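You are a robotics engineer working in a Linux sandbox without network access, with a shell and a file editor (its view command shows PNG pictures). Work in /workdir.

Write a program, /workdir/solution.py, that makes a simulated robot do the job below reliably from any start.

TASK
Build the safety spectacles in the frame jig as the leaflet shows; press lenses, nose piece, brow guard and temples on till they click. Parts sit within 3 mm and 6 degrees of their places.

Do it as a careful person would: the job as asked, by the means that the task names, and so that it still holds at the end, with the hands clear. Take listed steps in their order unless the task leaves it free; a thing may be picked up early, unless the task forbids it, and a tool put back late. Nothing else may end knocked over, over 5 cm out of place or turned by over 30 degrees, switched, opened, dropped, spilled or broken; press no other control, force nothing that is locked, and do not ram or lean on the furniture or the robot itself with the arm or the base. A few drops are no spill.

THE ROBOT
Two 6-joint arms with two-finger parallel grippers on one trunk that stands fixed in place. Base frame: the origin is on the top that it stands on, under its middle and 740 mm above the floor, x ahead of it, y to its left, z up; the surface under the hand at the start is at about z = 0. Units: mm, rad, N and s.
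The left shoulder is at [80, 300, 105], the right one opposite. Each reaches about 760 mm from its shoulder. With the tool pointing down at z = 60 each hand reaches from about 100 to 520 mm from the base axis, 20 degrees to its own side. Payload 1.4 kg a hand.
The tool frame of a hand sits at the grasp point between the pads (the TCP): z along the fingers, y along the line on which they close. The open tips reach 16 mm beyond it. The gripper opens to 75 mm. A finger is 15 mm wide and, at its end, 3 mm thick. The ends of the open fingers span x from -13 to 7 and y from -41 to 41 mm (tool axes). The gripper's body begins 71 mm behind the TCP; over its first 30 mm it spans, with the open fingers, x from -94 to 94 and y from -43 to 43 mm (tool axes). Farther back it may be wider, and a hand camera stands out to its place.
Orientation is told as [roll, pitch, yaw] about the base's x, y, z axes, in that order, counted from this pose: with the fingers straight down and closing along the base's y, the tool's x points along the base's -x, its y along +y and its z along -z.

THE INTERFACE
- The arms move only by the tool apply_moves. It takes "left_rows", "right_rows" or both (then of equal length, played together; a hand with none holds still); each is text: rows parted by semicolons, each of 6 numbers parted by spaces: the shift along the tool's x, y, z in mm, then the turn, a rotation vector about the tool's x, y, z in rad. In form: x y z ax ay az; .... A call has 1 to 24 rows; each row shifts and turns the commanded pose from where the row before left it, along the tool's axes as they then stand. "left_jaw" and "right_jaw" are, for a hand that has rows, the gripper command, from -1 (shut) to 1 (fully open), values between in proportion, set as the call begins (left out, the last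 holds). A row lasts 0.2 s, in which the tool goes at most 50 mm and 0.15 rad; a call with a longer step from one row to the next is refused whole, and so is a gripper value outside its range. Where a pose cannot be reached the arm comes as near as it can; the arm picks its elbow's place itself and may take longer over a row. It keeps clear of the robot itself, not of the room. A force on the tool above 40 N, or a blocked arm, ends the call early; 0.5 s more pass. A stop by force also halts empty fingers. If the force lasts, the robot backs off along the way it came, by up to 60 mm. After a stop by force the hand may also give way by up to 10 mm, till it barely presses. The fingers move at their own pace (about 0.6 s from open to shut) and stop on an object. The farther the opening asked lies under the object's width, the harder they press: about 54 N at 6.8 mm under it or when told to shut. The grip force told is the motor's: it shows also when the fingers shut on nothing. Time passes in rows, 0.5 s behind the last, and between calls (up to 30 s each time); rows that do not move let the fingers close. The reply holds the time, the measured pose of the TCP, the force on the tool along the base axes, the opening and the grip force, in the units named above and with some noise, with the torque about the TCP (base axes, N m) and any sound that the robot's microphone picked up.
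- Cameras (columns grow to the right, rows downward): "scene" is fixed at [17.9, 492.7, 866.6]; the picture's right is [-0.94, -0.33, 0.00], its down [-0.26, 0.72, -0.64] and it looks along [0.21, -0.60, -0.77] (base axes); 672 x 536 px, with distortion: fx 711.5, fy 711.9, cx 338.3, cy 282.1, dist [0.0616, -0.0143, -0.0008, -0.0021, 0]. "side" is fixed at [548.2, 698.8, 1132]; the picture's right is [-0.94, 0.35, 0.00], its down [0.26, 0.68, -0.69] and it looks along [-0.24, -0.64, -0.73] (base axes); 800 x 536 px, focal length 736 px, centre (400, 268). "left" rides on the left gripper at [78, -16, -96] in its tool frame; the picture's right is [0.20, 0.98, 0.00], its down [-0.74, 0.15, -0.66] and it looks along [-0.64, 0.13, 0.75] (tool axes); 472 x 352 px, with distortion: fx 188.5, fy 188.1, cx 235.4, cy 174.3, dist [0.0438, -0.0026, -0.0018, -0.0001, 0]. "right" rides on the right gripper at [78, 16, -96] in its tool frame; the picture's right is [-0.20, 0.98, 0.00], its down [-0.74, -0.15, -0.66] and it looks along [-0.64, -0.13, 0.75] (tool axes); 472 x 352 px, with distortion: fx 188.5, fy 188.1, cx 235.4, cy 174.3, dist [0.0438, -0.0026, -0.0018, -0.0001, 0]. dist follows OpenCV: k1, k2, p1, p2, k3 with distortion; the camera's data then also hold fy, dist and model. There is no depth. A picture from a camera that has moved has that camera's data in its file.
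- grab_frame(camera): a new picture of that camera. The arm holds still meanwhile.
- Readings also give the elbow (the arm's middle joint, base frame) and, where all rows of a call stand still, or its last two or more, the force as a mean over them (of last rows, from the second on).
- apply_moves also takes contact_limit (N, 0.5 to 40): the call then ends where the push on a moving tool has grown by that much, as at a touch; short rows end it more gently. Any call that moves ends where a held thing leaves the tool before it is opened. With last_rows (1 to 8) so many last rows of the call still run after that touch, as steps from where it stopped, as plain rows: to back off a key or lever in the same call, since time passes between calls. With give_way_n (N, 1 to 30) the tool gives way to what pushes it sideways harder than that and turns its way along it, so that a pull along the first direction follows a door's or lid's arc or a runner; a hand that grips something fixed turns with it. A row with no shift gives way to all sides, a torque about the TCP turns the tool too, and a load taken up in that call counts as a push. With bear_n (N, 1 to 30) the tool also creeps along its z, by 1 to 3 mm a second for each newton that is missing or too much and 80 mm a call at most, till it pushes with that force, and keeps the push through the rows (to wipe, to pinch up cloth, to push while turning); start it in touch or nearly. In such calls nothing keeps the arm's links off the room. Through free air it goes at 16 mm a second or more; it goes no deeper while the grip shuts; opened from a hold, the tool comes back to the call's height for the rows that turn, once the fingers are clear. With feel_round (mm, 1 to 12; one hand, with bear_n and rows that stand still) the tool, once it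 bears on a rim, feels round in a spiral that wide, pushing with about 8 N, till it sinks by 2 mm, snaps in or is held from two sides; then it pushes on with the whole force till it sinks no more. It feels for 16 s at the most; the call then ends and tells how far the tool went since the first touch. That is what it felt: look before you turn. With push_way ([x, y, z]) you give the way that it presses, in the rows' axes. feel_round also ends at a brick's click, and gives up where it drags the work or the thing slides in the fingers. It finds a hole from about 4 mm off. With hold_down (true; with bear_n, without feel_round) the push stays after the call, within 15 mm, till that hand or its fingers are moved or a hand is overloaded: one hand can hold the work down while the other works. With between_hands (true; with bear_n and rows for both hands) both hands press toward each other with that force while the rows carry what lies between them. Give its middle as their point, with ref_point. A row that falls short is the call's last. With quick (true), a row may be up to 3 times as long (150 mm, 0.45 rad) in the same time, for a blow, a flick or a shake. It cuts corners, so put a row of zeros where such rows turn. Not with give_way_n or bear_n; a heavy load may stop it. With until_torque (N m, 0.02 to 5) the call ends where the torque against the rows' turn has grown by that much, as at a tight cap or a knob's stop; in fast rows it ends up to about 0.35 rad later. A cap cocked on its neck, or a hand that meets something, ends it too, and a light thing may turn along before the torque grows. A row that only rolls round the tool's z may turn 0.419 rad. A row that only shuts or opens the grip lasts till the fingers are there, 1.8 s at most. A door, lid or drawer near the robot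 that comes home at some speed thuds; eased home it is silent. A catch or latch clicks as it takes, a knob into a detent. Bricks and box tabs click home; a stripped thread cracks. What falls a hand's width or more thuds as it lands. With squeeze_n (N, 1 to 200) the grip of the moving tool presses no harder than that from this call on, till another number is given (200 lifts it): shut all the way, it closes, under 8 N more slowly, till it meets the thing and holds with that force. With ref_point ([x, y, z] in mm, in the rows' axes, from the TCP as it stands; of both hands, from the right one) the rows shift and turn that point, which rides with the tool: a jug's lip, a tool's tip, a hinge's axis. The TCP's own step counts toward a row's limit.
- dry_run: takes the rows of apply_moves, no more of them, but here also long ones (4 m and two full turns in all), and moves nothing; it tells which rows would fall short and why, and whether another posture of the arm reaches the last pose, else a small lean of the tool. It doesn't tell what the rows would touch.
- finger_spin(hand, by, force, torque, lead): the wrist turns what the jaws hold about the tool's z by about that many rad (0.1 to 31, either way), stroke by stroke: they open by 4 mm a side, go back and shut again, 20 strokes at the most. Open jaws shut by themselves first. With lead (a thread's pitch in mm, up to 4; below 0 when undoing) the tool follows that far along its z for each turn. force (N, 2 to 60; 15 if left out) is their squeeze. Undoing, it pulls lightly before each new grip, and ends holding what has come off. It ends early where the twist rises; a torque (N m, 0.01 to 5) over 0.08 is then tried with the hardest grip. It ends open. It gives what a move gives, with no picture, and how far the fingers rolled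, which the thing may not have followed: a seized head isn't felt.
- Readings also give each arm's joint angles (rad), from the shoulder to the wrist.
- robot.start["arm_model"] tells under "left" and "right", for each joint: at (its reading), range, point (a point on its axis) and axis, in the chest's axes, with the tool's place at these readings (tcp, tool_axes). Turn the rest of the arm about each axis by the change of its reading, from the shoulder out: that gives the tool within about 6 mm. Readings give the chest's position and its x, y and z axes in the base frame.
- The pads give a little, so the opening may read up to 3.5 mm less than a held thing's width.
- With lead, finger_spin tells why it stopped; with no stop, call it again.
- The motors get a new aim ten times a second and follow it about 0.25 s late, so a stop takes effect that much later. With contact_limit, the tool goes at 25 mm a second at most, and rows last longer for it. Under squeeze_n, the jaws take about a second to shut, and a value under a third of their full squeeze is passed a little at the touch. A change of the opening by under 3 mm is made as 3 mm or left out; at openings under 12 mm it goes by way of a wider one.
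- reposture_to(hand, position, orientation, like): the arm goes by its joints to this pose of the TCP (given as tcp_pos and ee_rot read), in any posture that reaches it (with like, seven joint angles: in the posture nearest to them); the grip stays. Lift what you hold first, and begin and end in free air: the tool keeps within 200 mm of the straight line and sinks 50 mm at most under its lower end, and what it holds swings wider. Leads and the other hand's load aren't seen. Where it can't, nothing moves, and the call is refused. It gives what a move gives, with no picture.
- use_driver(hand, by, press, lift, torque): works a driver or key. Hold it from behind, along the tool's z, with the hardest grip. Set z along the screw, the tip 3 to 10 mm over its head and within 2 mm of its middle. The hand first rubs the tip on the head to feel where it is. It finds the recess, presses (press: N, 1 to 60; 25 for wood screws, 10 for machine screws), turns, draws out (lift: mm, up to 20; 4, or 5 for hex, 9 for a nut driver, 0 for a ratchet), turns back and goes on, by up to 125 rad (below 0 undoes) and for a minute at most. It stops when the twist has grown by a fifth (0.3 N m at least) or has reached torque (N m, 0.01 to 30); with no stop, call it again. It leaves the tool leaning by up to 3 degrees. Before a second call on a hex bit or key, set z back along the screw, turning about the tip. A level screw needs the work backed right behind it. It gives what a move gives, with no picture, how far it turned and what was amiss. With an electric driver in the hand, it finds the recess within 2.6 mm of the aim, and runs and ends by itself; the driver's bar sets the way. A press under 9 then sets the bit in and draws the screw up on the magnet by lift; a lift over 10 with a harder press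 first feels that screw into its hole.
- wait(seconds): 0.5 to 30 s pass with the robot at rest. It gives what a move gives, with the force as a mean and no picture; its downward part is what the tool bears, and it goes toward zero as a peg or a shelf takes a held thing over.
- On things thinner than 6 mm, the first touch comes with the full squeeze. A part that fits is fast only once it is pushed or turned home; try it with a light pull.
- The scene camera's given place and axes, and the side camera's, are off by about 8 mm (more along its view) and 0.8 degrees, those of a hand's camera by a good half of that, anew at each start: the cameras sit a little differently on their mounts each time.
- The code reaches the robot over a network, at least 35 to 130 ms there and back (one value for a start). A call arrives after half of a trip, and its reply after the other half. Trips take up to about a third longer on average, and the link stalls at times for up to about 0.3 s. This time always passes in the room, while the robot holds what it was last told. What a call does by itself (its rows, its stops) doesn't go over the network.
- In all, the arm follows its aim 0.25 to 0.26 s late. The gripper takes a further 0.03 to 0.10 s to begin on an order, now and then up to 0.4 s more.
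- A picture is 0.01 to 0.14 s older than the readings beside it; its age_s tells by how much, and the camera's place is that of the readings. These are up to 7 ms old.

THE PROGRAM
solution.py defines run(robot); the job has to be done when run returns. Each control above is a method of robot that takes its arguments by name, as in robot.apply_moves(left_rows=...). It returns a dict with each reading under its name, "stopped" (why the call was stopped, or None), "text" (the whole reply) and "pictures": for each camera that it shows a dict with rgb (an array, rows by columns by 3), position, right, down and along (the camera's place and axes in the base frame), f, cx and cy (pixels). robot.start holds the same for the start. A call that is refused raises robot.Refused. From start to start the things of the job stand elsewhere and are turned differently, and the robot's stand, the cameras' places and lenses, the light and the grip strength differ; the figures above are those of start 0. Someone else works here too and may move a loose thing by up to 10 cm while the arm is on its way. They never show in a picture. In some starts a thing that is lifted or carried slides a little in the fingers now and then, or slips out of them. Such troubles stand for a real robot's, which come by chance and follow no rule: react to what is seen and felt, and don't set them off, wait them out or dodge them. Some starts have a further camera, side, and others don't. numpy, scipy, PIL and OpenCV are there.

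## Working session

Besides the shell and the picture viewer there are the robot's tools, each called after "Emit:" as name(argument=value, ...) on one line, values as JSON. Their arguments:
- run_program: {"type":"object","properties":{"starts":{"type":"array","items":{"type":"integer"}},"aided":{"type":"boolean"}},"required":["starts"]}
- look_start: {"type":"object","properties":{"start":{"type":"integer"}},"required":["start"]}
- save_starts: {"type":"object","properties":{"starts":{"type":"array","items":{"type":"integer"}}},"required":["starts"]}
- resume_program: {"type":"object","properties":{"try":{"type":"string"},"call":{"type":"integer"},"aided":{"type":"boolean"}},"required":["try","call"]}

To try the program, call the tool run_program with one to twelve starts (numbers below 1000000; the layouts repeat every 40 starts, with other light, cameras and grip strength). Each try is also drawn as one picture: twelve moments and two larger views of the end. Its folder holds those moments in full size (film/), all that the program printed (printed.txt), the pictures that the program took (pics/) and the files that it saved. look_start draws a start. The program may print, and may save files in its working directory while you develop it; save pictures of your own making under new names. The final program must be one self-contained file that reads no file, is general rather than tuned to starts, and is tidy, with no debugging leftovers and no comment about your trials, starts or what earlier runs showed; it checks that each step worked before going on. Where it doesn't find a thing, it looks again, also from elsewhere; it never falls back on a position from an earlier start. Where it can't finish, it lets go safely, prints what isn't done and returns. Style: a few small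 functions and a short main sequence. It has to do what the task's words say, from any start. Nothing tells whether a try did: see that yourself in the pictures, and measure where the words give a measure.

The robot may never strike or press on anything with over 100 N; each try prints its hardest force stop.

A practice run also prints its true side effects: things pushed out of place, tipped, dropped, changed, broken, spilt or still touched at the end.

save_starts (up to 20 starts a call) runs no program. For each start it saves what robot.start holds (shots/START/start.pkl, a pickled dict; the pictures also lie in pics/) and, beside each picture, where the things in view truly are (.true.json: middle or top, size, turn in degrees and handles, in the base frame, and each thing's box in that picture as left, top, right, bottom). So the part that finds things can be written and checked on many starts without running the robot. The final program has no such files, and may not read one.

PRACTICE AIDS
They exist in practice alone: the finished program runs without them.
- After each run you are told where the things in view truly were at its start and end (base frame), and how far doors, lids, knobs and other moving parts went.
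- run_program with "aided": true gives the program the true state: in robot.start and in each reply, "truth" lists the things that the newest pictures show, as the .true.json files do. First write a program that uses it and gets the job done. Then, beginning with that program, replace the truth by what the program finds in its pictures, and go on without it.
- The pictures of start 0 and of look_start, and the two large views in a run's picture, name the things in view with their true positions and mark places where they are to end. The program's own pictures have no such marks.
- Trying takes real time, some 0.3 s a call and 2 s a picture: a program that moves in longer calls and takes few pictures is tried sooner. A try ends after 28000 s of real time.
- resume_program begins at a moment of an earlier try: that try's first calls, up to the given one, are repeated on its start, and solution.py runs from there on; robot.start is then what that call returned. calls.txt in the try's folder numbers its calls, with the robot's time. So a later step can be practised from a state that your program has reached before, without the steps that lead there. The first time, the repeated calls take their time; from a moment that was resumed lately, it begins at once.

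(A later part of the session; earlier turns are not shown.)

```bash
cd /workdir; cat src/a_geo.py src/b_shapes.py src/c_vision.py
```

```text
"""Builds the safety spectacles in the frame jig. Lengths are in mm, poses are 4 x 4 matrices."""
from collections import namedtuple
from itertools import product

import cv2
import numpy as np
from numpy.linalg import inv, norm
from scipy.optimize import least_squares
from scipy.spatial import cKDTree
from scipy.spatial.transform import Rotation


class Trouble(Exception):
    """A step did not work."""


# ---------------------------------------------------------------- poses

def pose(axes=np.eye(3), at=(0, 0, 0)):
    result = np.eye(4)
    result[:3, :3], result[:3, 3] = axes, at
    return result


def shift(x=0, y=0, z=0):
    return pose(at=(x, y, z))


def turn(x=0, y=0, z=0):
    """A turn by degrees about x, then y, then z."""
    return pose(Rotation.from_euler("xyz", (x, y, z), degrees=True).as_matrix())


def carry(frame, points):
    """Points given in a frame, or in each of several frames, in the base frame."""
    origin = frame[:, None, :3, 3] if frame.ndim > 2 else frame[:3, 3]
    return np.asarray(points) @ np.swapaxes(frame[..., :3, :3], -1, -2) + origin


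def twist(frame, step):
    """The pose shifted by step[:3] and turned about its own origin by the rotation vector step[3:]."""
    return pose(cv2.Rodrigues(np.array(step[3:], float))[0] @ frame[:3, :3], frame[:3, 3] + step[:3])


def gap(goal, start):
    """The twist that takes start to goal."""
    spin = Rotation.from_matrix(goal[..., :3, :3] @ np.swapaxes(start[..., :3, :3], -1, -2))
    return np.concatenate([goal[..., :3, 3] - start[..., :3, 3], spin.as_rotvec()], -1)


def apart(one, other):
    """Distance and angle in degrees between two poses."""
    step = gap(one, other)
    return norm(step[:3]), np.degrees(norm(step[3:]))


def trust(mm, degrees):
    """Weight of a pose that is known within so many mm and degrees."""
    return np.diag(np.r_[np.broadcast_to(mm, 3), np.radians(np.broadcast_to(degrees, 3))] ** -2.0)


def ramp(value, low, high):
    return np.clip((value - low) / (high - low), 0, 1)


DOWN = turn(y=180)



# ---------------------------------------------------------------- paints

def tints(colours):
    """Red and blue against green, and the green itself."""
    logs = np.log(colours + 8)
    return logs[..., 0] - logs[..., 1], logs[..., 2] - logs[..., 1], colours[..., 1]


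# tone falls from 1 to 0 across a thing's edge; patch tells where a colour is plainly the thing's
Paint = namedtuple("Paint", "tone patch")
NAVY = Paint(lambda red, blue, green: 0.4 * ramp(blue - red, -0.05, 0.3) + 0.6 * ramp(green, 190, 60),
             lambda red, blue, green: (blue > 0.14) & (green < 90))
BLACK = Paint(lambda red, blue, green: ramp(green, 170, 50),
              lambda red, blue, green: (abs(blue) < 0.14) & (abs(red) < 0.12) & (green < 88))
GREY = Paint(lambda red, blue, green: ramp(green, 125, 60), BLACK.patch)
YELLOW = Paint(lambda red, blue, green: ramp(-blue, 0.15, 0.7) * ramp(red, 0.5, 0.35),
               lambda red, blue, green: (blue < -0.35) & (red < 0.3) & (red > 0))
ORANGE = Paint(lambda red, blue, green: ramp(red, 0.1, 0.5), lambda red, blue, green: red > 0.33)
SKY = Paint(lambda red, blue, green: ramp(blue, 0.01, 0.2), lambda red, blue, green: (blue > 0.11) & (green > 72))
NAVY_AND_ORANGE = Paint(lambda *tint: np.maximum(NAVY.tone(*tint), ORANGE.tone(*tint)),
                        lambda *tint: NAVY.patch(*tint) | ORANGE.patch(*tint))

# ---------------------------------------------------------------- shapes
# Parts are drawn as they sit in the frame: x along the brow, y toward the brow, z up.

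def oblong(x0, x1, y0, y1):
    return np.array([[x0, y0], [x1, y0], [x1, y1], [x0, y1]], float)


def strip(start, end, width):
    start, end = np.array(start), np.array(end)
    side = (end - start)[::-1] * [1, -1] / norm(end - start) * width / 2
    return np.array([start - side, start + side, end + side, end - side])


def rounded(corners, radii, steps=4):
    corners, outline = np.array(corners, float), []
    for k, radius in enumerate(np.broadcast_to(radii, len(corners))):
        back, on = (leg / norm(leg) for leg in corners[[k - 1, (k + 1) % len(corners)]] - corners[k])
        half = np.arccos(back @ on) / 2
        middle = (back + on) / norm(back + on) / np.sin(half)
        for t in np.linspace(0, 1, steps + 1 if radius else 1):
            ray = (back * (1 - t) + on * t) / np.tan(half) - middle
            outline.append(corners[k] + radius * (middle + ray / norm(ray)))
    return np.array(outline)


def prism(outline, low, high, holes=(), axes=(0, 1, 2)):
    """A solid as pairs of matching loops: its outline first, then its holes."""
    return [[np.c_[loop, np.full(len(loop), level)][:, axes] for level in (low, high)] for loop in (outline, *holes)]


def mirrored(solids, axis=0):
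    return [[[loop * (1 - 2 * np.eye(3)[axis]) for loop in pair] for pair in solid] for solid in solids]


class Shape:
    """Solids, points along their edges, and their paint."""

    def __init__(self, solids, paint=None, spacing=1.5):
        self.solids, self.paint = solids, paint
        pairs = [pair for solid in solids for pair in solid]
        starts = np.vstack([np.vstack([a, b, a]) for a, b in pairs])
        edges = np.vstack([np.vstack([np.roll(a, -1, 0), np.roll(b, -1, 0), b]) for a, b in pairs]) - starts
        lengths = norm(edges, axis=1)
        counts = np.maximum(1, np.round(lengths / spacing)).astype(int)
        along = np.concatenate([(np.arange(n) + 0.5) / n for n in counts])
        self.points = np.repeat(starts, counts, 0) + np.repeat(edges, counts, 0) * along[:, None]
        self.directions = np.repeat(edges / lengths[:, None], counts, 0)
        self.low, self.high = starts.min(0), starts.max(0)
        self.middle = (self.low + self.high) / 2


def frame_solids():
    half = rounded([(0, -0.8), (9.1, -0.8), (15.9, -25), (59.7, -25), (62.4, 6.2), (73.7, 6.2), (73.7, 25), (0, 25)],
                   [0, 0, 13, 13, 0, 0, 0, 0])[1:-1]
    outline = np.vstack([half, half[::-1] * [-1, 1]])
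    corners = np.array([(11.5, 13.2), (20.4, -18.9), (54.2, -18.9), (56.9, 13.2)])
    opening = rounded(corners, 6.9)
    seat = rounded((corners - corners.mean(0)) * 1.13 + corners.mean(0), 8.9)
    side = [prism(oblong(64.5, 73.7, 6.2, 25), 26.8, 30), prism(oblong(66, 72, 9, 21), 35.2, 37.5),
            prism(rounded(oblong(28.3, 31.7, 19.3, 22.7), 1.6, 1), 26.8, 32)]
    return [prism(outline, 22, 24.2, [opening, opening * [-1, 1]]),
            prism(outline, 24.2, 26.85, [seat, seat * [-1, 1]])] + side + mirrored(side)


def lens_solids():
    return [prism(rounded([(-26, 18), (-16.2, -17.8), (21, -17.8), (24, 18)], 8.8), 0, 5)]


def nose_solids():
    leg = [prism(strip((4.54, -4.3), (9.95, -20.3), 3), 0, 12)]
    return [prism(rounded(oblong(-6, 6, -6.2, 6), 0.8, 2), 0, 12)] + leg + mirrored(leg)


def guard_solids():
    lengths = (np.linspace(start, start + 26, 4) for start in (-52, -26, 0, 26))
    return [prism(np.vstack([np.c_[x, 12.3 + 6.7 * (x / 52) ** 2], [(x[-1], 0), (x[0], 0)]]), -4, 4, axes=(0, 2, 1))
            for x in lengths]


def shield_solids():
    plate = rounded([(6.9, 0), (6.9, 42), (-8.9, 42), (-34.2, 13.8), (-34.2, 0)], [0, 3, 3, 3, 0], 2)
    return [prism(plate, 4.2, 5.8, axes=(2, 0, 1)), prism(oblong(-3.5, 4.2, -5.8, 5.8), 0, 3.8)]


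def temple_solids():
    sideways = (2, 0, 1)
    return [prism(oblong(-3.1, 3.1, -5.7, 5.7), 0, 14),
            prism(np.array([(-5.6, 14), (5.6, 14), (3.1, 76), (-3.1, 76)]), -2.1, 2.1, axes=sideways),
            prism(oblong(-3.6, 3.6, 76, 94), -2.8, 2.8, axes=sideways),
            prism(strip((-1.4, 93), (-16.9, 118), 7.7), -2.8, 2.8, axes=sideways)]


def finger_solids(opening):
    """Both fingers in the tool frame: at each z their far and near x, inner y, and near and far outer y."""
    levels = [(16, -4.2, 6.8, 0, 2.45, 1.3), (0, -17.9, 7, 0, 5.2, 4.2),
              (-12, -28.4, 7.3, 0.7, 7.2, 6), (-58, -72, 7.8, 3.6, 26, 19.5)]
    loops = [np.array([(far, inner, z), (near, inner, z), (near, outer, z), (far, rear, z)]) + (0, opening / 2, 0)
             for z, far, near, inner, outer, rear in levels]
    finger = [[[a, b]] for a, b in zip(loops, loops[1:])]
    return finger + mirrored(finger, 1)


def palm_solids(opening):
    return [prism(oblong(-92, 9, -26 - opening / 2, 26 + opening / 2), -74, -58),
            prism(oblong(-42, 42, -43, 43), -105, -70)]


FRAME = Shape(frame_solids(), NAVY)
RIGHT_LENS, LEFT_LENS = Shape(lens_solids(), BLACK), Shape(mirrored(lens_solids()), BLACK)
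NOSE = Shape(nose_solids(), YELLOW, 1)
GUARD = Shape(guard_solids(), ORANGE)
RIGHT_SHIELD, LEFT_SHIELD = Shape(shield_solids(), SKY, 1), Shape(mirrored(shield_solids()), SKY, 1)
TEMPLE = Shape(temple_solids(), NAVY_AND_ORANGE, 1)

# ---------------------------------------------------------------- vision

FINE = 4  # masks are drawn this many times finer than the picture


def camera_pose(picture):
    axes = Rotation.from_matrix(np.c_[picture["right"], picture["down"], picture["along"]])
    return pose(axes.as_matrix(), picture["position"])


def peek(mask, spots):
    columns, rows = np.round(spots).astype(int).T
    return mask[np.clip(rows, 0, mask.shape[0] - 1), np.clip(columns, 0, mask.shape[1] - 1)] > 0


def across(steps):
    return steps[:, ::-1] * [1, -1] / np.maximum(norm(steps, axis=1), 1e-9)[:, None]


class View:
    """A picture and the pose of its camera."""

    def __init__(self, picture, camera):
        self.camera = camera
        self.rgb = picture["rgb"].astype(np.float32)
        bright = self.rgb[self.rgb.min(-1) >= np.percentile(self.rgb.min(-1), 75)]
        self.rgb *= 195 / np.median(bright, 0)
        self.size = np.array(self.rgb.shape[1::-1])
        self.focal = np.array([picture["f"], picture.get("fy", picture["f"])])
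        self.centre = np.array([picture["cx"], picture["cy"]])
        self.lens = np.array(picture.get("dist", np.zeros(5)), float)

    def pixels(self, local):
        k1, k2, p1, p2, k3 = self.lens
        x, y = (local[:, :2] / np.maximum(local[:, 2:], 1)).T
        r = np.minimum(x * x + y * y, 6)
        gain = 1 + r * (k1 + r * (k2 + r * k3))
        return self.centre + self.focal * np.c_[x * gain + 2 * p1 * x * y + p2 * (r + 2 * x * x),
                                                y * gain + 2 * p2 * x * y + p1 * (r + 2 * y * y)]

    def project(self, points):
        return self.pixels(carry(inv(self.camera), points))

    def rays(self, pixels):
        camera = np.array([[self.focal[0], 0, self.centre[0]], [0, self.focal[1], self.centre[1]], [0, 0, 1]])
        flat = cv2.undistortPoints(np.array(pixels, float).reshape(-1, 1, 2), camera, self.lens)[:, 0]
        return np.c_[flat, np.ones(len(flat))] @ self.camera[:3, :3].T

    def ground(self, pixels, level):
        """The points at a level that pixels show."""
        rays = self.rays(pixels)
        return self.camera[:3, 3] + rays * (level - self.camera[2, 3]) / np.minimum(rays[:, 2:], -1e-3)

    def spots(self, local):
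        """Where points in the camera's frame lie in a mask, which has no distortion."""
        return np.clip((local[:, :2] / np.maximum(local[:, 2:], 1) * self.focal + self.centre) * FINE, -3e4, 3e4)

    def mask(self, things):
        """The silhouette of things, each given as solids and a pose."""
        mask = np.zeros(self.size[::-1] * FINE, np.uint8)
        for solids, place in things:
            local = inv(self.camera) @ place
            for solid in solids:
                if carry(local, np.vstack(solid[0]))[:, 2].min() < 5:
                    continue
                pairs = [[np.round(8 * self.spots(carry(local, loop))).astype(np.int32) for loop in pair]
                         for pair in solid]
                for loops in zip(*pairs):
                    cv2.fillPoly(mask, loops, 1, shift=3)
                for a, b in pairs:
                    for wall in np.stack([a, np.roll(a, -1, 0), np.roll(b, -1, 0), b], 1):
                        cv2.fillConvexPoly(mask, wall, 1, shift=3)
        return mask

    def outline(self, shape, place, hidden):
        """The shape's points that lie on its visible outline, their pixels and their outward normals."""
        local = inv(self.camera) @ place
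        points, ahead = carry(local, shape.points), carry(local, shape.points + 0.1 * shape.directions)
        mask, spots, pixels = self.mask([(shape.solids, place)]), self.spots(points), self.pixels(points)
        steps = self.spots(ahead) - spots
        outward = np.where(peek(mask, spots + 1.7 * across(steps)), -1, 1)[:, None]
        normals = across(steps) * outward
        keep = (points[:, 2] > 10) & (pixels > 4).all(1) & (pixels < self.size - 5).all(1)
        keep &= norm(steps, axis=1) * points[:, 2] > 0.03 * FINE * self.focal[0]
        for reach in (-FINE, -1.7, 1.7, 2 * FINE):
            keep &= peek(mask, spots + reach * normals) == (reach < 0)
        for reach in (-2, 0, 2.5):
            keep &= ~peek(hidden, spots + reach * FINE * normals)
        return shape.points[keep], pixels[keep], (across(self.pixels(ahead) - pixels) * outward)[keep]

    def straightened(self):
        """The picture as masks are laid out."""
        flat = (np.mgrid[:self.size[0], :self.size[1]].T.reshape(-1, 2) - self.centre) / self.focal
        return self.colours(self.pixels(np.c_[flat, np.ones(len(flat))]).reshape(*self.size[::-1], 2))

    def colours(self, pixels):
        pixels = pixels.astype(np.float32)
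        return cv2.remap(self.rgb, pixels[..., 0], pixels[..., 1], cv2.INTER_LINEAR, borderMode=cv2.BORDER_REPLICATE)

    def edges(self, tone, pixels, normals, reach):
        """Along each normal, the pixel where the thing's colour ends, and how clear that edge is."""
        offsets = np.arange(-2 * reach - 5, 2 * reach + 6) / 2
        lines = pixels[:, None] + offsets[:, None] * normals[:, None]
        colours = sum(self.colours(lines + side * across(normals)[:, None]) for side in (-0.7, 0, 0.7)) / 3
        likeness, slope = tone(*tints(colours)), norm(colours[:, 2:] - colours[:, :-2], axis=2)
        slope = (slope[:, :-2] + 2 * slope[:, 1:-1] + slope[:, 2:]) / 4
        before, here, after, offsets = slope[:, 2:-4], slope[:, 3:-3], slope[:, 4:-2], offsets[5:-5]
        clear = np.clip(likeness[:, 2:-8] - likeness[:, 8:-2], 0, 1) * np.minimum(here / 15, 1)
        clear *= (here >= before) & (here >= after)
        best = np.arange(len(pixels)), np.argmax(clear * np.sqrt(here) * np.exp(-0.7 * (offsets / reach) ** 2), 1)
        bend = np.minimum(before[best] - 2 * here[best] + after[best], -1e-6)
        offset = offsets[best[1]] + np.clip((before[best] - after[best]) / bend, -1, 1) / 4
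        return pixels + offset[:, None] * normals, clear[best]


class Fit:
    """The pose that lays a shape's outline on the edges in views, given with masks of what is hidden there.

    prior is the weight of the guess, weight that of the result, and quality the share of the outline that was found.
    """

    def __init__(self, shape, sights, guess, prior, reaches=(6, 4, 2, 2), start=None):
        self.place, self.weight, self.quality, self.count = guess if start is None else start, prior, 0, 0
        for reach in reaches:
            outlines = [(view, *view.outline(shape, self.place, hidden)) for view, hidden in sights]
            self.matches = [(view, points, normals, *view.edges(shape.paint.tone, pixels, normals, reach))
                            for view, points, pixels, normals in outlines if len(points)]
            if not self.matches:
                return
            clear = np.concatenate([match[-1] for match in self.matches])
            for scale in (reach / 2, reach / 3, reach / 4):
                self.improve(np.minimum(3 * clear, 1) * (clear > 0.08), scale, guess, prior)
        found = (np.abs(self.misses(self.place)) < 0.8) & (clear > 0.08)
        self.quality, self.count = found.mean(), found.sum()

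    def misses(self, place):
        return np.concatenate([((view.project(carry(place, points)) - edges) * normals).sum(1)
                               for view, points, normals, edges, _ in self.matches])

    def improve(self, weights, scale, guess, prior):
        misses = self.misses(self.place)
        slopes = np.stack([(self.misses(twist(self.place, step)) - misses) / step.max()
                           for step in np.diag([1e-2] * 3 + [1e-4] * 3)])
        weighted = slopes * weights / (1 + (misses / scale) ** 2) ** 2 / max(scale, 1) ** 2
        self.weight = weighted @ slopes.T + prior
        pull = weighted @ misses + prior @ gap(self.place, guess)
        self.place = twist(self.place, -np.linalg.solve(self.weight, pull))


def best_fit(shape, sights, guess, prior, spread):
    """The best of the fits that start at the guess and so many mm around it."""
    steps = np.vstack([np.zeros(3), spread * np.eye(3), -spread * np.eye(3)])
    rough = max((Fit(shape, sights, guess, prior, (10, 6, 3), shift(*step) @ guess) for step in steps),
                key=lambda fit: fit.count * fit.quality)
    return Fit(shape, sights, guess, prior, (3, 2, 2), rough.place)



def patches(view, hidden, paint, allowed):
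    """The rim of each patch of a paint that lies over allowed ground, and how far each pixel is from that patch."""
    covered = cv2.dilate(hidden[::FINE, ::FINE], np.ones((3, 3))) > 0
    painted = paint.patch(*tints(cv2.GaussianBlur(view.straightened(), (0, 0), 0.7))) & ~covered
    painted = cv2.morphologyEx(painted.astype(np.uint8), cv2.MORPH_OPEN, np.ones((2, 2)))
    painted = cv2.morphologyEx(painted, cv2.MORPH_CLOSE, np.ones((4, 4)))
    for rim in sorted(cv2.findContours(painted, cv2.RETR_EXTERNAL, cv2.CHAIN_APPROX_NONE)[0], key=len, reverse=True):
        ray = view.camera[:3, :3] @ np.r_[((rim.min(0) + rim.max(0))[0] / 2 - view.centre) / view.focal, 1]
        if len(rim) > 16 and ray[2] < -0.2 and allowed(view.camera[:3, 3] - ray * (view.camera[2, 3] - 15) / ray[2]):
            outside = cv2.drawContours((~covered).astype(np.uint8), [rim], 0, 0, -1)
            yield rim[:, 0], ray, cv2.distanceTransform(outside, cv2.DIST_L2, 3)


def spot(view, hidden, shape, rests, allowed):
    """Fits of a shape, lying in one of its rests, to the patches of its paint."""
    fits, points = [], shape.points[::len(shape.points) // 200 + 1]
    places = [turn(z=yaw) @ rest for rest in rests for yaw in range(0, 360, 12)]
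    clouds = np.array([carry(place, points) for place in places])
    middles = (clouds.min(1) + clouds.max(1)) / 2
    for rim, ray, distance in patches(view, hidden, shape.paint, allowed):
        depths = (middles[:, 2] - view.camera[2, 3]) / ray[2]
        if not 0.4 < norm(np.ptp(rim, axis=0)) * depths[0] / view.focal[0] / norm(shape.high - shape.low) < 1.8:
            continue
        moves = view.camera[:3, 3] + depths[:, None] * ray - middles
        for _ in range(2):
            spots = view.spots(carry(inv(view.camera), (clouds + moves[:, None]).reshape(-1, 3)))
            spots = spots.reshape(len(places), -1, 2) / FINE
            off = (rim.min(0) + rim.max(0) - spots.min(1) - spots.max(1)) / 2
            step = off * depths[:, None] / view.focal @ view.camera[:3, :2].T
            moves += step - ray * step[:, 2:] / ray[2]
        columns, rows = np.clip(spots, 0, view.size - 1).round().astype(int).T
        costs = distance[rows, columns].mean(0) + [cKDTree(each).query(rim)[0].mean() for each in spots]
        for k in np.argsort(costs)[:4]:
            fit = Fit(shape, [(view, hidden)], shift(*moves[k]) @ places[k], trust([9, 9, 4], [2, 2, 12]), (5, 3, 2, 2))
            fit.misfit = costs[k] / norm(np.ptp(rim, axis=0))
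            fits.append(fit)
    return sorted(fits, key=lambda fit: fit.misfit - fit.quality / 4)
```

```bash
cd /workdir; cat src/d_arm.py src/e_bench.py
```

```text
# ---------------------------------------------------------------- arms

JOINTS = [0, 1, 3, 4, 5, 6]
SHOULDER = np.eye(6)[1]
GAIN = np.array([80, 80, 80, 10, 10, 10]) * 1e3  # N mm for each rad that a joint is off its aim
DRAG = np.array([4, 13, 10, 9, 9, 9]) * 1e-3  # rad by which friction keeps a joint behind its aim
WRIST_BALLS = np.array([(80, 0, -104, 30), (77, 0, -131, 38), (0, 0, -112, 46), (0, 0, -145, 38),
                        (0, 42, -85, 22), (0, -42, -85, 22)], float)
LINK_RADIUS = 38
TIPS = shift(1.4, 0, 16)


def hand_balls(opening):
    """Centres and radii of balls that cover the wrist, the fingers and the palm."""
    loops = [a + (b - a) * t for solid in finger_solids(opening) for a, b in solid for t in (0, 1 / 3, 2 / 3, 0.99)]
    fingers = [np.linspace(loop[k], loop[k + 1], int(np.ptp(loop[:, 0]) ** 0.5) + 1) for loop in loops for k in (0, 2)]
    palm = product(np.linspace(-92, 40, 12), np.linspace(-1, 1, 7), [-71])
    points = np.vstack(fingers + [(x, y * (26 + opening / 2 if x < 10 else 43), z) for x, y, z in palm])
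    return np.vstack([WRIST_BALLS[:, :3], points]), np.r_[WRIST_BALLS[:, 3], 0.06 * (16 - points[:, 2])]


class Arm:
    """One arm. Its joint angles are the true ones as far as they are known: the readings plus bias."""

    def __init__(self, robot, side):
        self.robot, self.side, self.reply = robot, side, robot.start
        model, chest = robot.start["arm_model"][side], np.array(robot.start["chest position"])
        self.zero, self.limits, self.pivots, axes = (np.array(model[key], float)[JOINTS]
                                                     for key in ("at", "range", "point", "axis"))
        self.pivots, self.axes = self.pivots + chest, axes / norm(axes, axis=1)[:, None]
        self.home = pose(Rotation.from_matrix(np.array(model["tool_axes"]).T).as_matrix(), model["tcp"] + chest)
        self.bias, self.offset, self.lag = np.zeros(6), np.zeros(3), DRAG.copy()
        self.mount = inv(self.reading()) @ camera_pose(robot.start["pictures"][side])
        self.eye = self.mount  # where the camera truly sits on the tool
        self.aim = self.reading()
        self.parked = np.array([np.sign(self.pivots[0, 1]) * 0.5, 0.1, 1.2, 0.8, np.pi / 2, 0])
        self.load = self.held = None  # the part in the fingers and its pose in the tool
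        self.snaps = 0  # how many were heard

    def correct(self, bias, offset):
        """Takes on errors of the joint readings and of the base's place."""
        move = shift(*(offset - self.offset))
        self.pivots, self.home, self.aim = carry(move, self.pivots), move @ self.home, move @ self.aim
        self.bias, self.offset = bias, offset

    def chain(self, angles):
        """Tool poses, joint pivots and joint axes for rows of joint angles."""
        angles = np.atleast_2d(angles)
        links, pivots, axes = np.tile(np.eye(4), (len(angles), 1, 1)), [], []
        for change, pivot, axis in zip((angles - self.zero).T, self.pivots, self.axes):
            pivots.append(links[:, :3, :3] @ pivot + links[:, :3, 3])
            axes.append(links[:, :3, :3] @ axis)
            step = np.tile(np.eye(4), (len(angles), 1, 1))
            step[:, :3, :3] = Rotation.from_rotvec(change[:, None] * axis).as_matrix()
            step[:, :3, 3] = pivot - step[:, :3, :3] @ pivot
            links = links @ step
        return links @ self.home, np.stack(pivots, 1), np.stack(axes, 1)

    def tool(self, angles=None):
        return self.chain(self.angles() if angles is None else angles)[0][0]

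    def rates(self, angles, point):
        """How a point that rides with the tool shifts and turns with each joint."""
        _, pivots, axes = self.chain(angles)
        return np.c_[np.cross(axes[0], point - pivots[0]), axes[0]].T

    def solve(self, tools, seed=None):
        """Joint angles for tool poses, and how far they stay from their limits (negative: out of reach)."""
        tools = np.reshape(tools, (-1, 4, 4))
        angles = np.tile([0, 0.45, 1.4, 1.2, 1.57, 0] if seed is None else seed, (len(tools), 1))
        if seed is None:
            angles[:, 0] = np.arctan2(*(tools[:, :2, 3] - 150 * tools[:, :2, 2] - self.pivots[0, :2]).T[::-1])
            angles[:, 5] = angles[:, 0] - np.arctan2(-tools[:, 0, 1], tools[:, 1, 1])
        for _ in range(30):
            now, pivots, axes = self.chain(angles)
            miss = gap(tools, now) * [1, 1, 1, 200, 200, 200]
            if np.abs(miss).max() < 1e-3:
                break
            rates = np.concatenate([np.cross(axes, now[:, None, :3, 3] - pivots), 200 * axes], 2)
            step = np.linalg.solve(rates @ rates.transpose(0, 2, 1) + np.eye(6), rates @ miss[..., None])[..., 0]
            angles += step / np.maximum(1, np.abs(step).max(1) / 0.4)[:, None]
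        angles[:, 5] = (angles[:, 5] + np.pi) % (2 * np.pi) - np.pi
        room = np.minimum(angles - self.bias - self.limits[:, 0], self.limits[:, 1] - angles + self.bias).min(1)
        room = np.minimum(room, np.minimum(2.7 - angles[:, 2], 1.3 - np.abs(angles[:, 4] - np.pi / 2)))
        return angles, np.where(norm(miss, axis=1) < 0.5, room, -1)

    def reach(self, tool):
        (angles,), (spare,) = self.solve(tool)
        if spare < 0:
            raise Trouble(f"out of the {self.side} arm's reach")
        return angles

    def reading(self):
        return (pose(Rotation.from_euler("xyz", self.reply[self.side + "_ee_rot"]).as_matrix(),
                     self.offset + self.reply[self.side + "_tcp_pos"]) @ DOWN)

    def angles(self, reading=None):
        seed = np.array(self.reply[self.side + "_joint angles"])[JOINTS]
        return self.solve(self.reading() if reading is None else reading, seed)[0][0] + self.bias

    def opening(self):
        return self.reply[self.side + "_gripper_width"]

    def body(self, angles, opening, loaded=True):
        """Centres and radii of balls that cover the links, the hand and its load."""
        tools, pivots, _ = self.chain(angles)
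        points, radii = hand_balls(opening)
        load = carry(self.held, self.load.shape.points[::12]) if self.load and loaded else np.zeros((0, 3))
        links = np.stack([pivots[:, k] + (pivots[:, k + 1] - pivots[:, k]) * t for k, count in enumerate((1, 6, 6, 2))
                          for t in np.arange(count) / count], 1)
        return (np.hstack([links, carry(tools, np.vstack([points, load]))]),
                np.r_[np.full(15, LINK_RADIUS), radii, np.zeros(len(load))])

    def play(self, angles, opening=None, **options):
        """Sends the aim through rows of joint angles."""
        if opening is not None:
            options[self.side + "_jaw"] = float(np.clip(opening / 37.5 - 1, -1, 1))
        rows = []
        for aim in self.chain(np.array(angles) - self.bias)[0]:
            step = gap(inv(self.aim) @ aim, np.eye(4))
            count = int(max(norm(step[:3]) / 48, norm(step[3:]) / 0.145)) + 1
            back = Rotation.from_rotvec(np.outer(np.arange(count), -step[3:] / count))
            rows += [" ".join(f"{value:.5f}" for value in np.r_[moved, step[3:]] / count)
                     for moved in back.apply(step[:3])]
            self.aim = aim
        for first in range(0, len(rows), 24):
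            self.reply = self.robot.apply_moves(**{self.side + "_rows": "; ".join(rows[first:first + 24])}, **options)
            self.snaps += "snap" in str(self.reply.get("heard"))
            if self.reply.get("heard"): print("   heard", self.robot.n, self.reply["heard"])  #D
            if self.reply["stopped"] or "out of reach" in self.reply["text"]:
                print("STOP", self.robot.n, self.reply["stopped"], [l for l in self.reply["text"].split("\n") if "reach" in l])  #D
                self.aim = self.reading()
                raise Trouble(f"the {self.side} arm was stopped: {self.reply['stopped'] or 'out of reach'}")

    def between(self, start, goal, pace):
        """Joint angles on the way from start to goal, so many mm apart."""
        probe = self.chain(np.linspace(start, goal, 9))[0]
        steps = gap(probe[1:], probe[:-1])
        length = 8 * max(norm(steps[:, :3], axis=1).max(), 250 * norm(steps[:, 3:], axis=1).max())
        return list(np.linspace(start, goal, int(length / pace) + 2)[1:])

    def ways_out(self, angles):
        """These joint angles, and others at which the tool is drawn back or lifted."""
        tool, up = self.tool(angles), np.array([0, 0, 1])
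        steps = product((30, 60, 100), (up, -tool[:3, 2], 0.6 * (up - tool[:3, 2]), 0.7 * (tool[:3, 0] - tool[:3, 2])))
        ends, spare = self.solve([shift(*length * way) @ tool for length, way in steps], angles)
        return np.vstack([angles, angles, ends[spare > 0.03]])

    def glide(self, tool, pace=8, opening=None):
        """Moves the tool on a straight line, aiming past the joints' friction."""
        start = self.angles()
        here = self.tool(start)
        step = gap(tool, here)
        count = int(max(norm(step[:3]), 200 * norm(step[3:])) / pace) + 1
        way, spare = self.solve([twist(here, step * t) for t in np.linspace(0, 1, count + 1)[1:]], start)
        if spare.min() < -0.25:
            raise Trouble(f"out of the {self.side} arm's reach")
        way = np.clip(way, *(self.limits.T + self.bias + [[0.025], [-0.025]]))
        way += DRAG * np.clip((way[-1] - start) / 0.004, -1, 1)
        self.play(list(way) + [way[-1]], opening)

    def rise(self, height, pace=8):
        self.glide(shift(z=height) @ self.tool(), pace)

    def jaws(self, opening, squeeze=200):
        self.play([self.angles()] * 5, opening, squeeze_n=squeeze)

    def landing(self, angles, rider, level):
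        """The joint angles after the shoulder alone has taken a pose that rides with the tool to a level."""
        for _ in range(3):
            point = (self.tool(angles) @ rider)[:3, 3]
            angles = angles + SHOULDER * (level - point[2]) / self.rates(angles, point)[2, 1]
        return angles

    def nudge(self, change):
        """Turns joints by a little. They stick, so each takes a run-up, and its lag is learnt."""
        moving, goal = change != 0, self.angles() + change
        back, ahead = goal - moving * (0.02 + DRAG), goal + moving * self.lag
        self.play([back, back, ahead, ahead])
        self.lag = np.clip(self.lag + 0.6 * moving * np.clip(goal - self.angles(), -0.005, 0.005), 0, 0.025)

    def line_up(self, rider, goal, within):
        """Sets the wrist so that a landing takes the rider to within so many mm of the goal."""
        for _ in range(10):
            landing = self.landing(self.angles(), rider, goal[2, 3])
            place = self.tool(landing) @ rider
            rates = self.rates(landing, place[:3, 3])
            rates = (rates - np.outer(rates[:, 1], rates[2] / rates[2, 1]))[[0, 1, 5], 3:]
            change = np.linalg.solve(rates, gap(goal, place)[[0, 1, 5]])
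            change *= np.abs(change) > within / np.array([240, 190, 35])
            if not change.any():
                break
            self.nudge(np.r_[0, 0, 0, np.clip(change, -0.05, 0.05)])
        print("     line", _, gap(goal, place)[[0, 1, 5]] * [1, 1, 57.3], self.lag * 1e3)  #D

    def land(self, rider, level):
        """Takes the rider to a level by the shoulder alone, while friction holds the other joints."""
        start = self.angles()
        goal = self.landing(start, rider, level)
        drag = SHOULDER * self.lag * np.sign(goal - start)
        self.play([angles + drag for angles in self.between(start, goal, 2) + [goal]])

    def push(self, start, rider, force):
        """Bears straight down with about that force on a rider that is held up where it is at these joint angles."""
        extra = -force * self.rates(start, (self.tool(start) @ rider)[:3, 3])[2] / GAIN + SHOULDER * DRAG
        self.play([start + extra * share for share in (0.8, 0.9, 1, 1)])

    def look(self):
        """A view from the hand's camera; it keeps the joint readings that go with it."""
        picture = self.robot.grab_frame(camera=self.side)["pictures"][self.side]
        angles = self.angles(shift(*self.offset) @ camera_pose(picture) @ inv(self.mount))
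        view = View(picture, self.tool(angles) @ self.eye)
        view.readings, view.tool = angles - self.bias, self.tool(angles)
        return view


# ---------------------------------------------------------------- parts

Grip = namedtuple("Grip", "tool width cost")  # the tool's pose in the part's frame, and the part's width there
ACROSS_X, ACROSS_Y, ACROSS_Z = turn(z=90) @ DOWN, DOWN, turn(x=90) @ DOWN
UPRIGHT, UPSIDE_DOWN = [np.eye(4)], [turn(y=180)]
ROUGH = 20  # the cost of a grip that only serves to move a part
ON_EDGE, ON_SIDE = [turn(x=90), turn(x=-90)], [turn(y=90), turn(y=-90)]


def block(*sides):
    return prism(oblong(*sides[:4]), *sides[4:])


def boxes(solids, place):
    """Each solid's bounding box, as the way into its frame and its half sizes."""
    corners = [np.vstack(solid[0]) for solid in solids]
    return [(inv(place @ shift(*(each.min(0) + each.max(0)) / 2)), np.ptp(each, axis=0) / 2) for each in corners]


def clearance(blocks, centres, radii=0):
    """How far each row of balls stays from the boxes."""
    room = np.full(centres.shape[:-2], np.inf)
    for inward, half in blocks:
        outside = np.abs(carry(inward, centres)) - half
        distance = norm(np.maximum(outside, 0), axis=-1) + np.minimum(outside.max(-1), 0)
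        room = np.minimum(room, (distance - radii).min(-1))
    return room


class Part:
    """A part and its seat in the frame.

    entry is how high over the seat it meets its peg or rim; spots tell where it may be pinched, turns how it may lie,
    and stand is the board that it waits on.
    """

    def __init__(self, name, shape, seat, entry, spots, turns, stand=(), squeeze=200, clicks=True):
        self.name, self.shape, self.seat, self.entry = name, shape, shift(*seat), entry
        self.stand, self.squeeze, self.clicks = stand, squeeze, clicks
        self.rests = [shift(z=-carry(each, shape.points)[:, 2].min()) @ each for each in turns]
        self.place, self.fitted, self.handled = None, False, False
        self.grips = []
        for (point, facing, width, cost), angle, roll in product(spots, range(0, 360, 10), (0, 180)):
            tool = shift(*point) @ facing @ turn(y=angle) @ turn(z=roll) @ inv(TIPS)
            x, y, z = carry(inv(tool), shape.points).T
            between = (z < 17) & (x < 8) & (x > 0.86 * (z - 16) - 5.5)
            if (np.abs(y[between]) < width / 2 + 0.8).all() and (z > -52).all():
                self.grips.append(Grip(tool, width, cost))

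    def middle(self):
        return carry(self.place, self.shape.middle)

    def stands(self):
        """Whether it is still on its board."""
        return bool(self.stand) and self.place[2, 2] > 0.9 and self.place[2, 3] > 4

    def ways_to_lie(self):
        on_stand = [shift(z=-self.stand[0][0][0][0, 2])] if self.stand else []
        return on_stand if on_stand and not self.handled else on_stand + self.rests


def lens(name, shape, side):
    spots = [((x * side, 0, z), ACROSS_Y, 35.8, x / 20 + z / 4) for x in (5, 8) for z in (1.5, 2.3, 3.1)]
    spots += [((x, 0, 2.5), ACROSS_Z, 5, 3) for x in (-14, 14)]
    stand = [block(-46, 46, -42, 150, -20, -12), block(-11, 11, -11, 11, -12, -1)]
    return Part(name, shape, (35 * side, -2.85, 24.2), 2.65, spots, UPRIGHT + UPSIDE_DOWN, stand)


def nose_piece():
    spots = [((0, y, z), ACROSS_X, 12, abs(z - 4) / 3 + y / 2) for y in (0, 2, 4) for z in (4, 6)]
    spots += [((x, y, 6), ACROSS_Z, 12, ROUGH) for x, y in ((0, -2), (0, 2), (8, -15), (-8, -15))]
    for yaw, y in product(range(15, 180, 15), (-6, -1, 4)):
        points = carry(turn(z=-yaw), NOSE.points)
        span = points[np.abs(points[:, 1] - y) < 6, 0]
        middle = carry(turn(z=yaw), ((span.min() + span.max()) / 2, y, 6))
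        spots.append((middle, turn(z=yaw) @ ACROSS_X, np.ptp(span), ROUGH + np.ptp(span) / 10))
    turns = UPRIGHT + [turn(y=90) @ turn(z=-12), turn(y=-90) @ turn(z=12), turn(x=-90)]
    return Part("nose piece", NOSE, (0, 6.8, 26.85), 6.15, spots, turns, squeeze=12)


def brow_guard():
    spots = [((x, 0, 5), ACROSS_Y, 8, abs(abs(x) - 17) / 10) for x in (-42, -22, -17, 17, 22, 42)]
    spots += [((x, y, 6.4), ACROSS_Z, 12.8, 1) for x in (-8, 0, 8) for y in (-2, 2)]
    return Part("brow guard", GUARD, (0, 21, 26.85), 5.15, spots, UPRIGHT + UPSIDE_DOWN + ON_EDGE)


PEG = [block(-46, 46, -40, 40, -8, 0), block(-1.3, 1.3, -3, 3, 0, 12)]


def shield(name, shape, side):
    spots = [((5 * side, y, z), ACROSS_X, 1.6, cost) for y, z, cost in ((-2, 26, 0), (-8, 18, 1), (-20, 10, 2))]
    spots += [((5 * side, -13.6, 5), ACROSS_Y, 41.1, 6)]
    return Part(name, shape, (69 * side, 15, 37.5), 18, spots, UPRIGHT + ON_SIDE, PEG, clicks=False)


def temple(name, side):
    spots = [((0, 0, z), facing, width, cost + abs(z - 45) / 20) for z in (30, 45, 60)
             for facing, width, cost in ((ACROSS_X, 4.2, 0), (ACROSS_Y, 12.3 - z / 12.4, 3))]
    return Part(name, TEMPLE, (69 * side, 15, 44.3), 11.2, spots, ON_SIDE, PEG)


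def all_parts():
    """The parts in the leaflet's order."""
    return [lens("right lens", RIGHT_LENS, 1), lens("left lens", LEFT_LENS, -1), nose_piece(), brow_guard(),
            shield("right shield", RIGHT_SHIELD, 1), shield("left shield", LEFT_SHIELD, -1),
            temple("right temple", 1), temple("left temple", -1)]


# ---------------------------------------------------------------- the bench

# Fixed things around the frame, in its axes.
HINGE = [block(64.5, 73.7, 6.2, 25, 26, 37.5), block(67.7, 70.3, 12.1, 17.9, 37, 55.5), block(28, 32, 19, 23, 26, 32)]
JIG = [block(-88, 88, -39, 39, 0, 8), block(-78, 78, -29, 29, 8, 26), block(-1.6, 1.6, 4, 9.6, 26, 33)]
ROOM = [block(-2000, 2000, -2000, 2000, -100, 0), block(-2000, 2000, 390, 500, 0, 900),
        block(-900, -330, -150, 400, 0, 45), block(-900, -330, 185, 400, 0, 280)]
LEAFLET = boxes([block(-260, 260, -2, 330, -200, 0)], shift(y=186) @ turn(x=54))
UNSEEN = [block(105, 600, -200, 200, 0, 135), block(-600, -105, -200, 200, 0, 135)]
MAST = [block(-30, 70, -50, 50, 0, 110), block(-10, 50, -30, 30, 0, 900)]


def between_bodies(body, other):
    """How far each pose of one arm's balls stays from the other arm's."""
    (centres, radii), ((fixed,), sizes) = body, other
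    big = sizes > 10
    balls = norm(centres[:, :, None] - fixed[big], axis=3) - sizes[big]
    points = cKDTree(fixed[~big]).query(centres, distance_upper_bound=120)[0] - 3
    return (np.minimum(balls.min(2), points) - radii).min(1)


class Bench:
    """The two arms and what is known of the things around them."""

    def __init__(self, robot):
        self.robot, self.right, self.left = robot, Arm(robot, "right"), Arm(robot, "left")
        self.parts = all_parts()
        self.frame = None
        self.unseen = UNSEEN  # where tall things may stand that are not yet found
        self.stands = {}
        self.dice = np.random.default_rng(0)

    def other(self, arm):
        return self.left if arm is self.right else self.right

    def twins(self, part):
        return [twin for twin in self.parts if twin is not part and twin.shape.paint is part.shape.paint]

    def note(self, part, place):
        part.place = place
        if part.stands() and not part.handled:
            self.stands[part] = boxes(part.stand, place)

    def blocks(self, without=None):
        if self.frame is None:
            return boxes(MAST + [block(0, 900, -900, 900, -100, 135), block(520, 900, -900, 900, 0, 280)], np.eye(4))
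        blocks = boxes(JIG + ROOM + HINGE + mirrored(HINGE) + self.unseen, self.frame) + boxes(MAST, np.eye(4))
        blocks += [(inward @ inv(self.frame), half) for inward, half in LEAFLET] + sum(self.stands.values(), [])
        for part in self.parts:
            if part.place is not None and part is not without:
                blocks += boxes(part.shape.solids, part.place)
        return blocks

    def room(self, arm, angles, opening, without=None, other=None):
        """How far the arm stays from the things, from itself and from the other arm, for rows of joint angles."""
        centres, radii = arm.body(angles, opening)
        own = (norm(centres[:, 15:, None] - centres[:, None, :6], axis=3).min(2) - radii[15:]).min(1) - LINK_RADIUS
        other = other or self.other(arm).body(self.other(arm).angles(), self.other(arm).opening())
        return np.min([clearance(self.blocks(without), centres[:, 3:], radii[3:]), own - 6,
                       between_bodies((centres, radii), other)], 0)

    def route(self, arm, goal, opening):
        """Joint angles at the corners of a clear way to the goal."""
        start, dice = arm.angles(), self.dice
        ends, tips = self.room(arm, [start, goal], opening) - 1, arm.chain([start, goal])[0][:, None, :3, 3]
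        exits = [arm.ways_out(end) for end in (start, goal)]
        for trial in range(500):
            size = min(trial / 80, 1)
            first, last = (dice.choice(each) for each in exits)
            lift = dice.uniform([-0.2, -1, -0.7, -0.7, 0, 0], [0.2, 0, 0.7, 0.7, 0, 0]) * size
            lead = dice.uniform(0, 1, 6) ** 2 * size * (last - first)
            bends = np.clip([first + lift + lead * (trial % 2), last + lift - lead * (trial % 3 == 0)],
                            *(arm.limits.T + arm.bias + [[0.03], [-0.03]]))
            corners = [start, first, *bends[:2 * (trial > 8)], last, goal] if trial else [start, goal]
            way = np.vstack([arm.between(a, b, 12) for a, b in zip(corners, corners[1:])])
            need = np.minimum((ends[:, None] + 0.15 * norm(arm.chain(way)[0][:, :3, 3] - tips, axis=2)).min(0), 16)
            if all((self.room(arm, way[k::4], opening) >= need[k::4]).all() for k in (2, 0, 1, 3) if k < len(way)):
                return corners
        raise Trouble(f"no clear way for the {arm.side} arm")

    def travel(self, arm, goal):
        corners, rows = self.route(arm, goal, arm.opening()), []
        for start, end in zip(corners, corners[1:]):
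            past = end + DRAG * np.clip((end - start) / 0.02, -1, 1)
            rows += arm.between(start, past, 32) + [past] if (end != start).any() or not rows else []
        arm.play(rows)

    def park(self, arm):
        """Takes an arm out of the other's way and out of the cameras' view."""
        if np.abs(arm.parked - arm.angles()).max() > 0.1:
            self.travel(arm, arm.parked)
```

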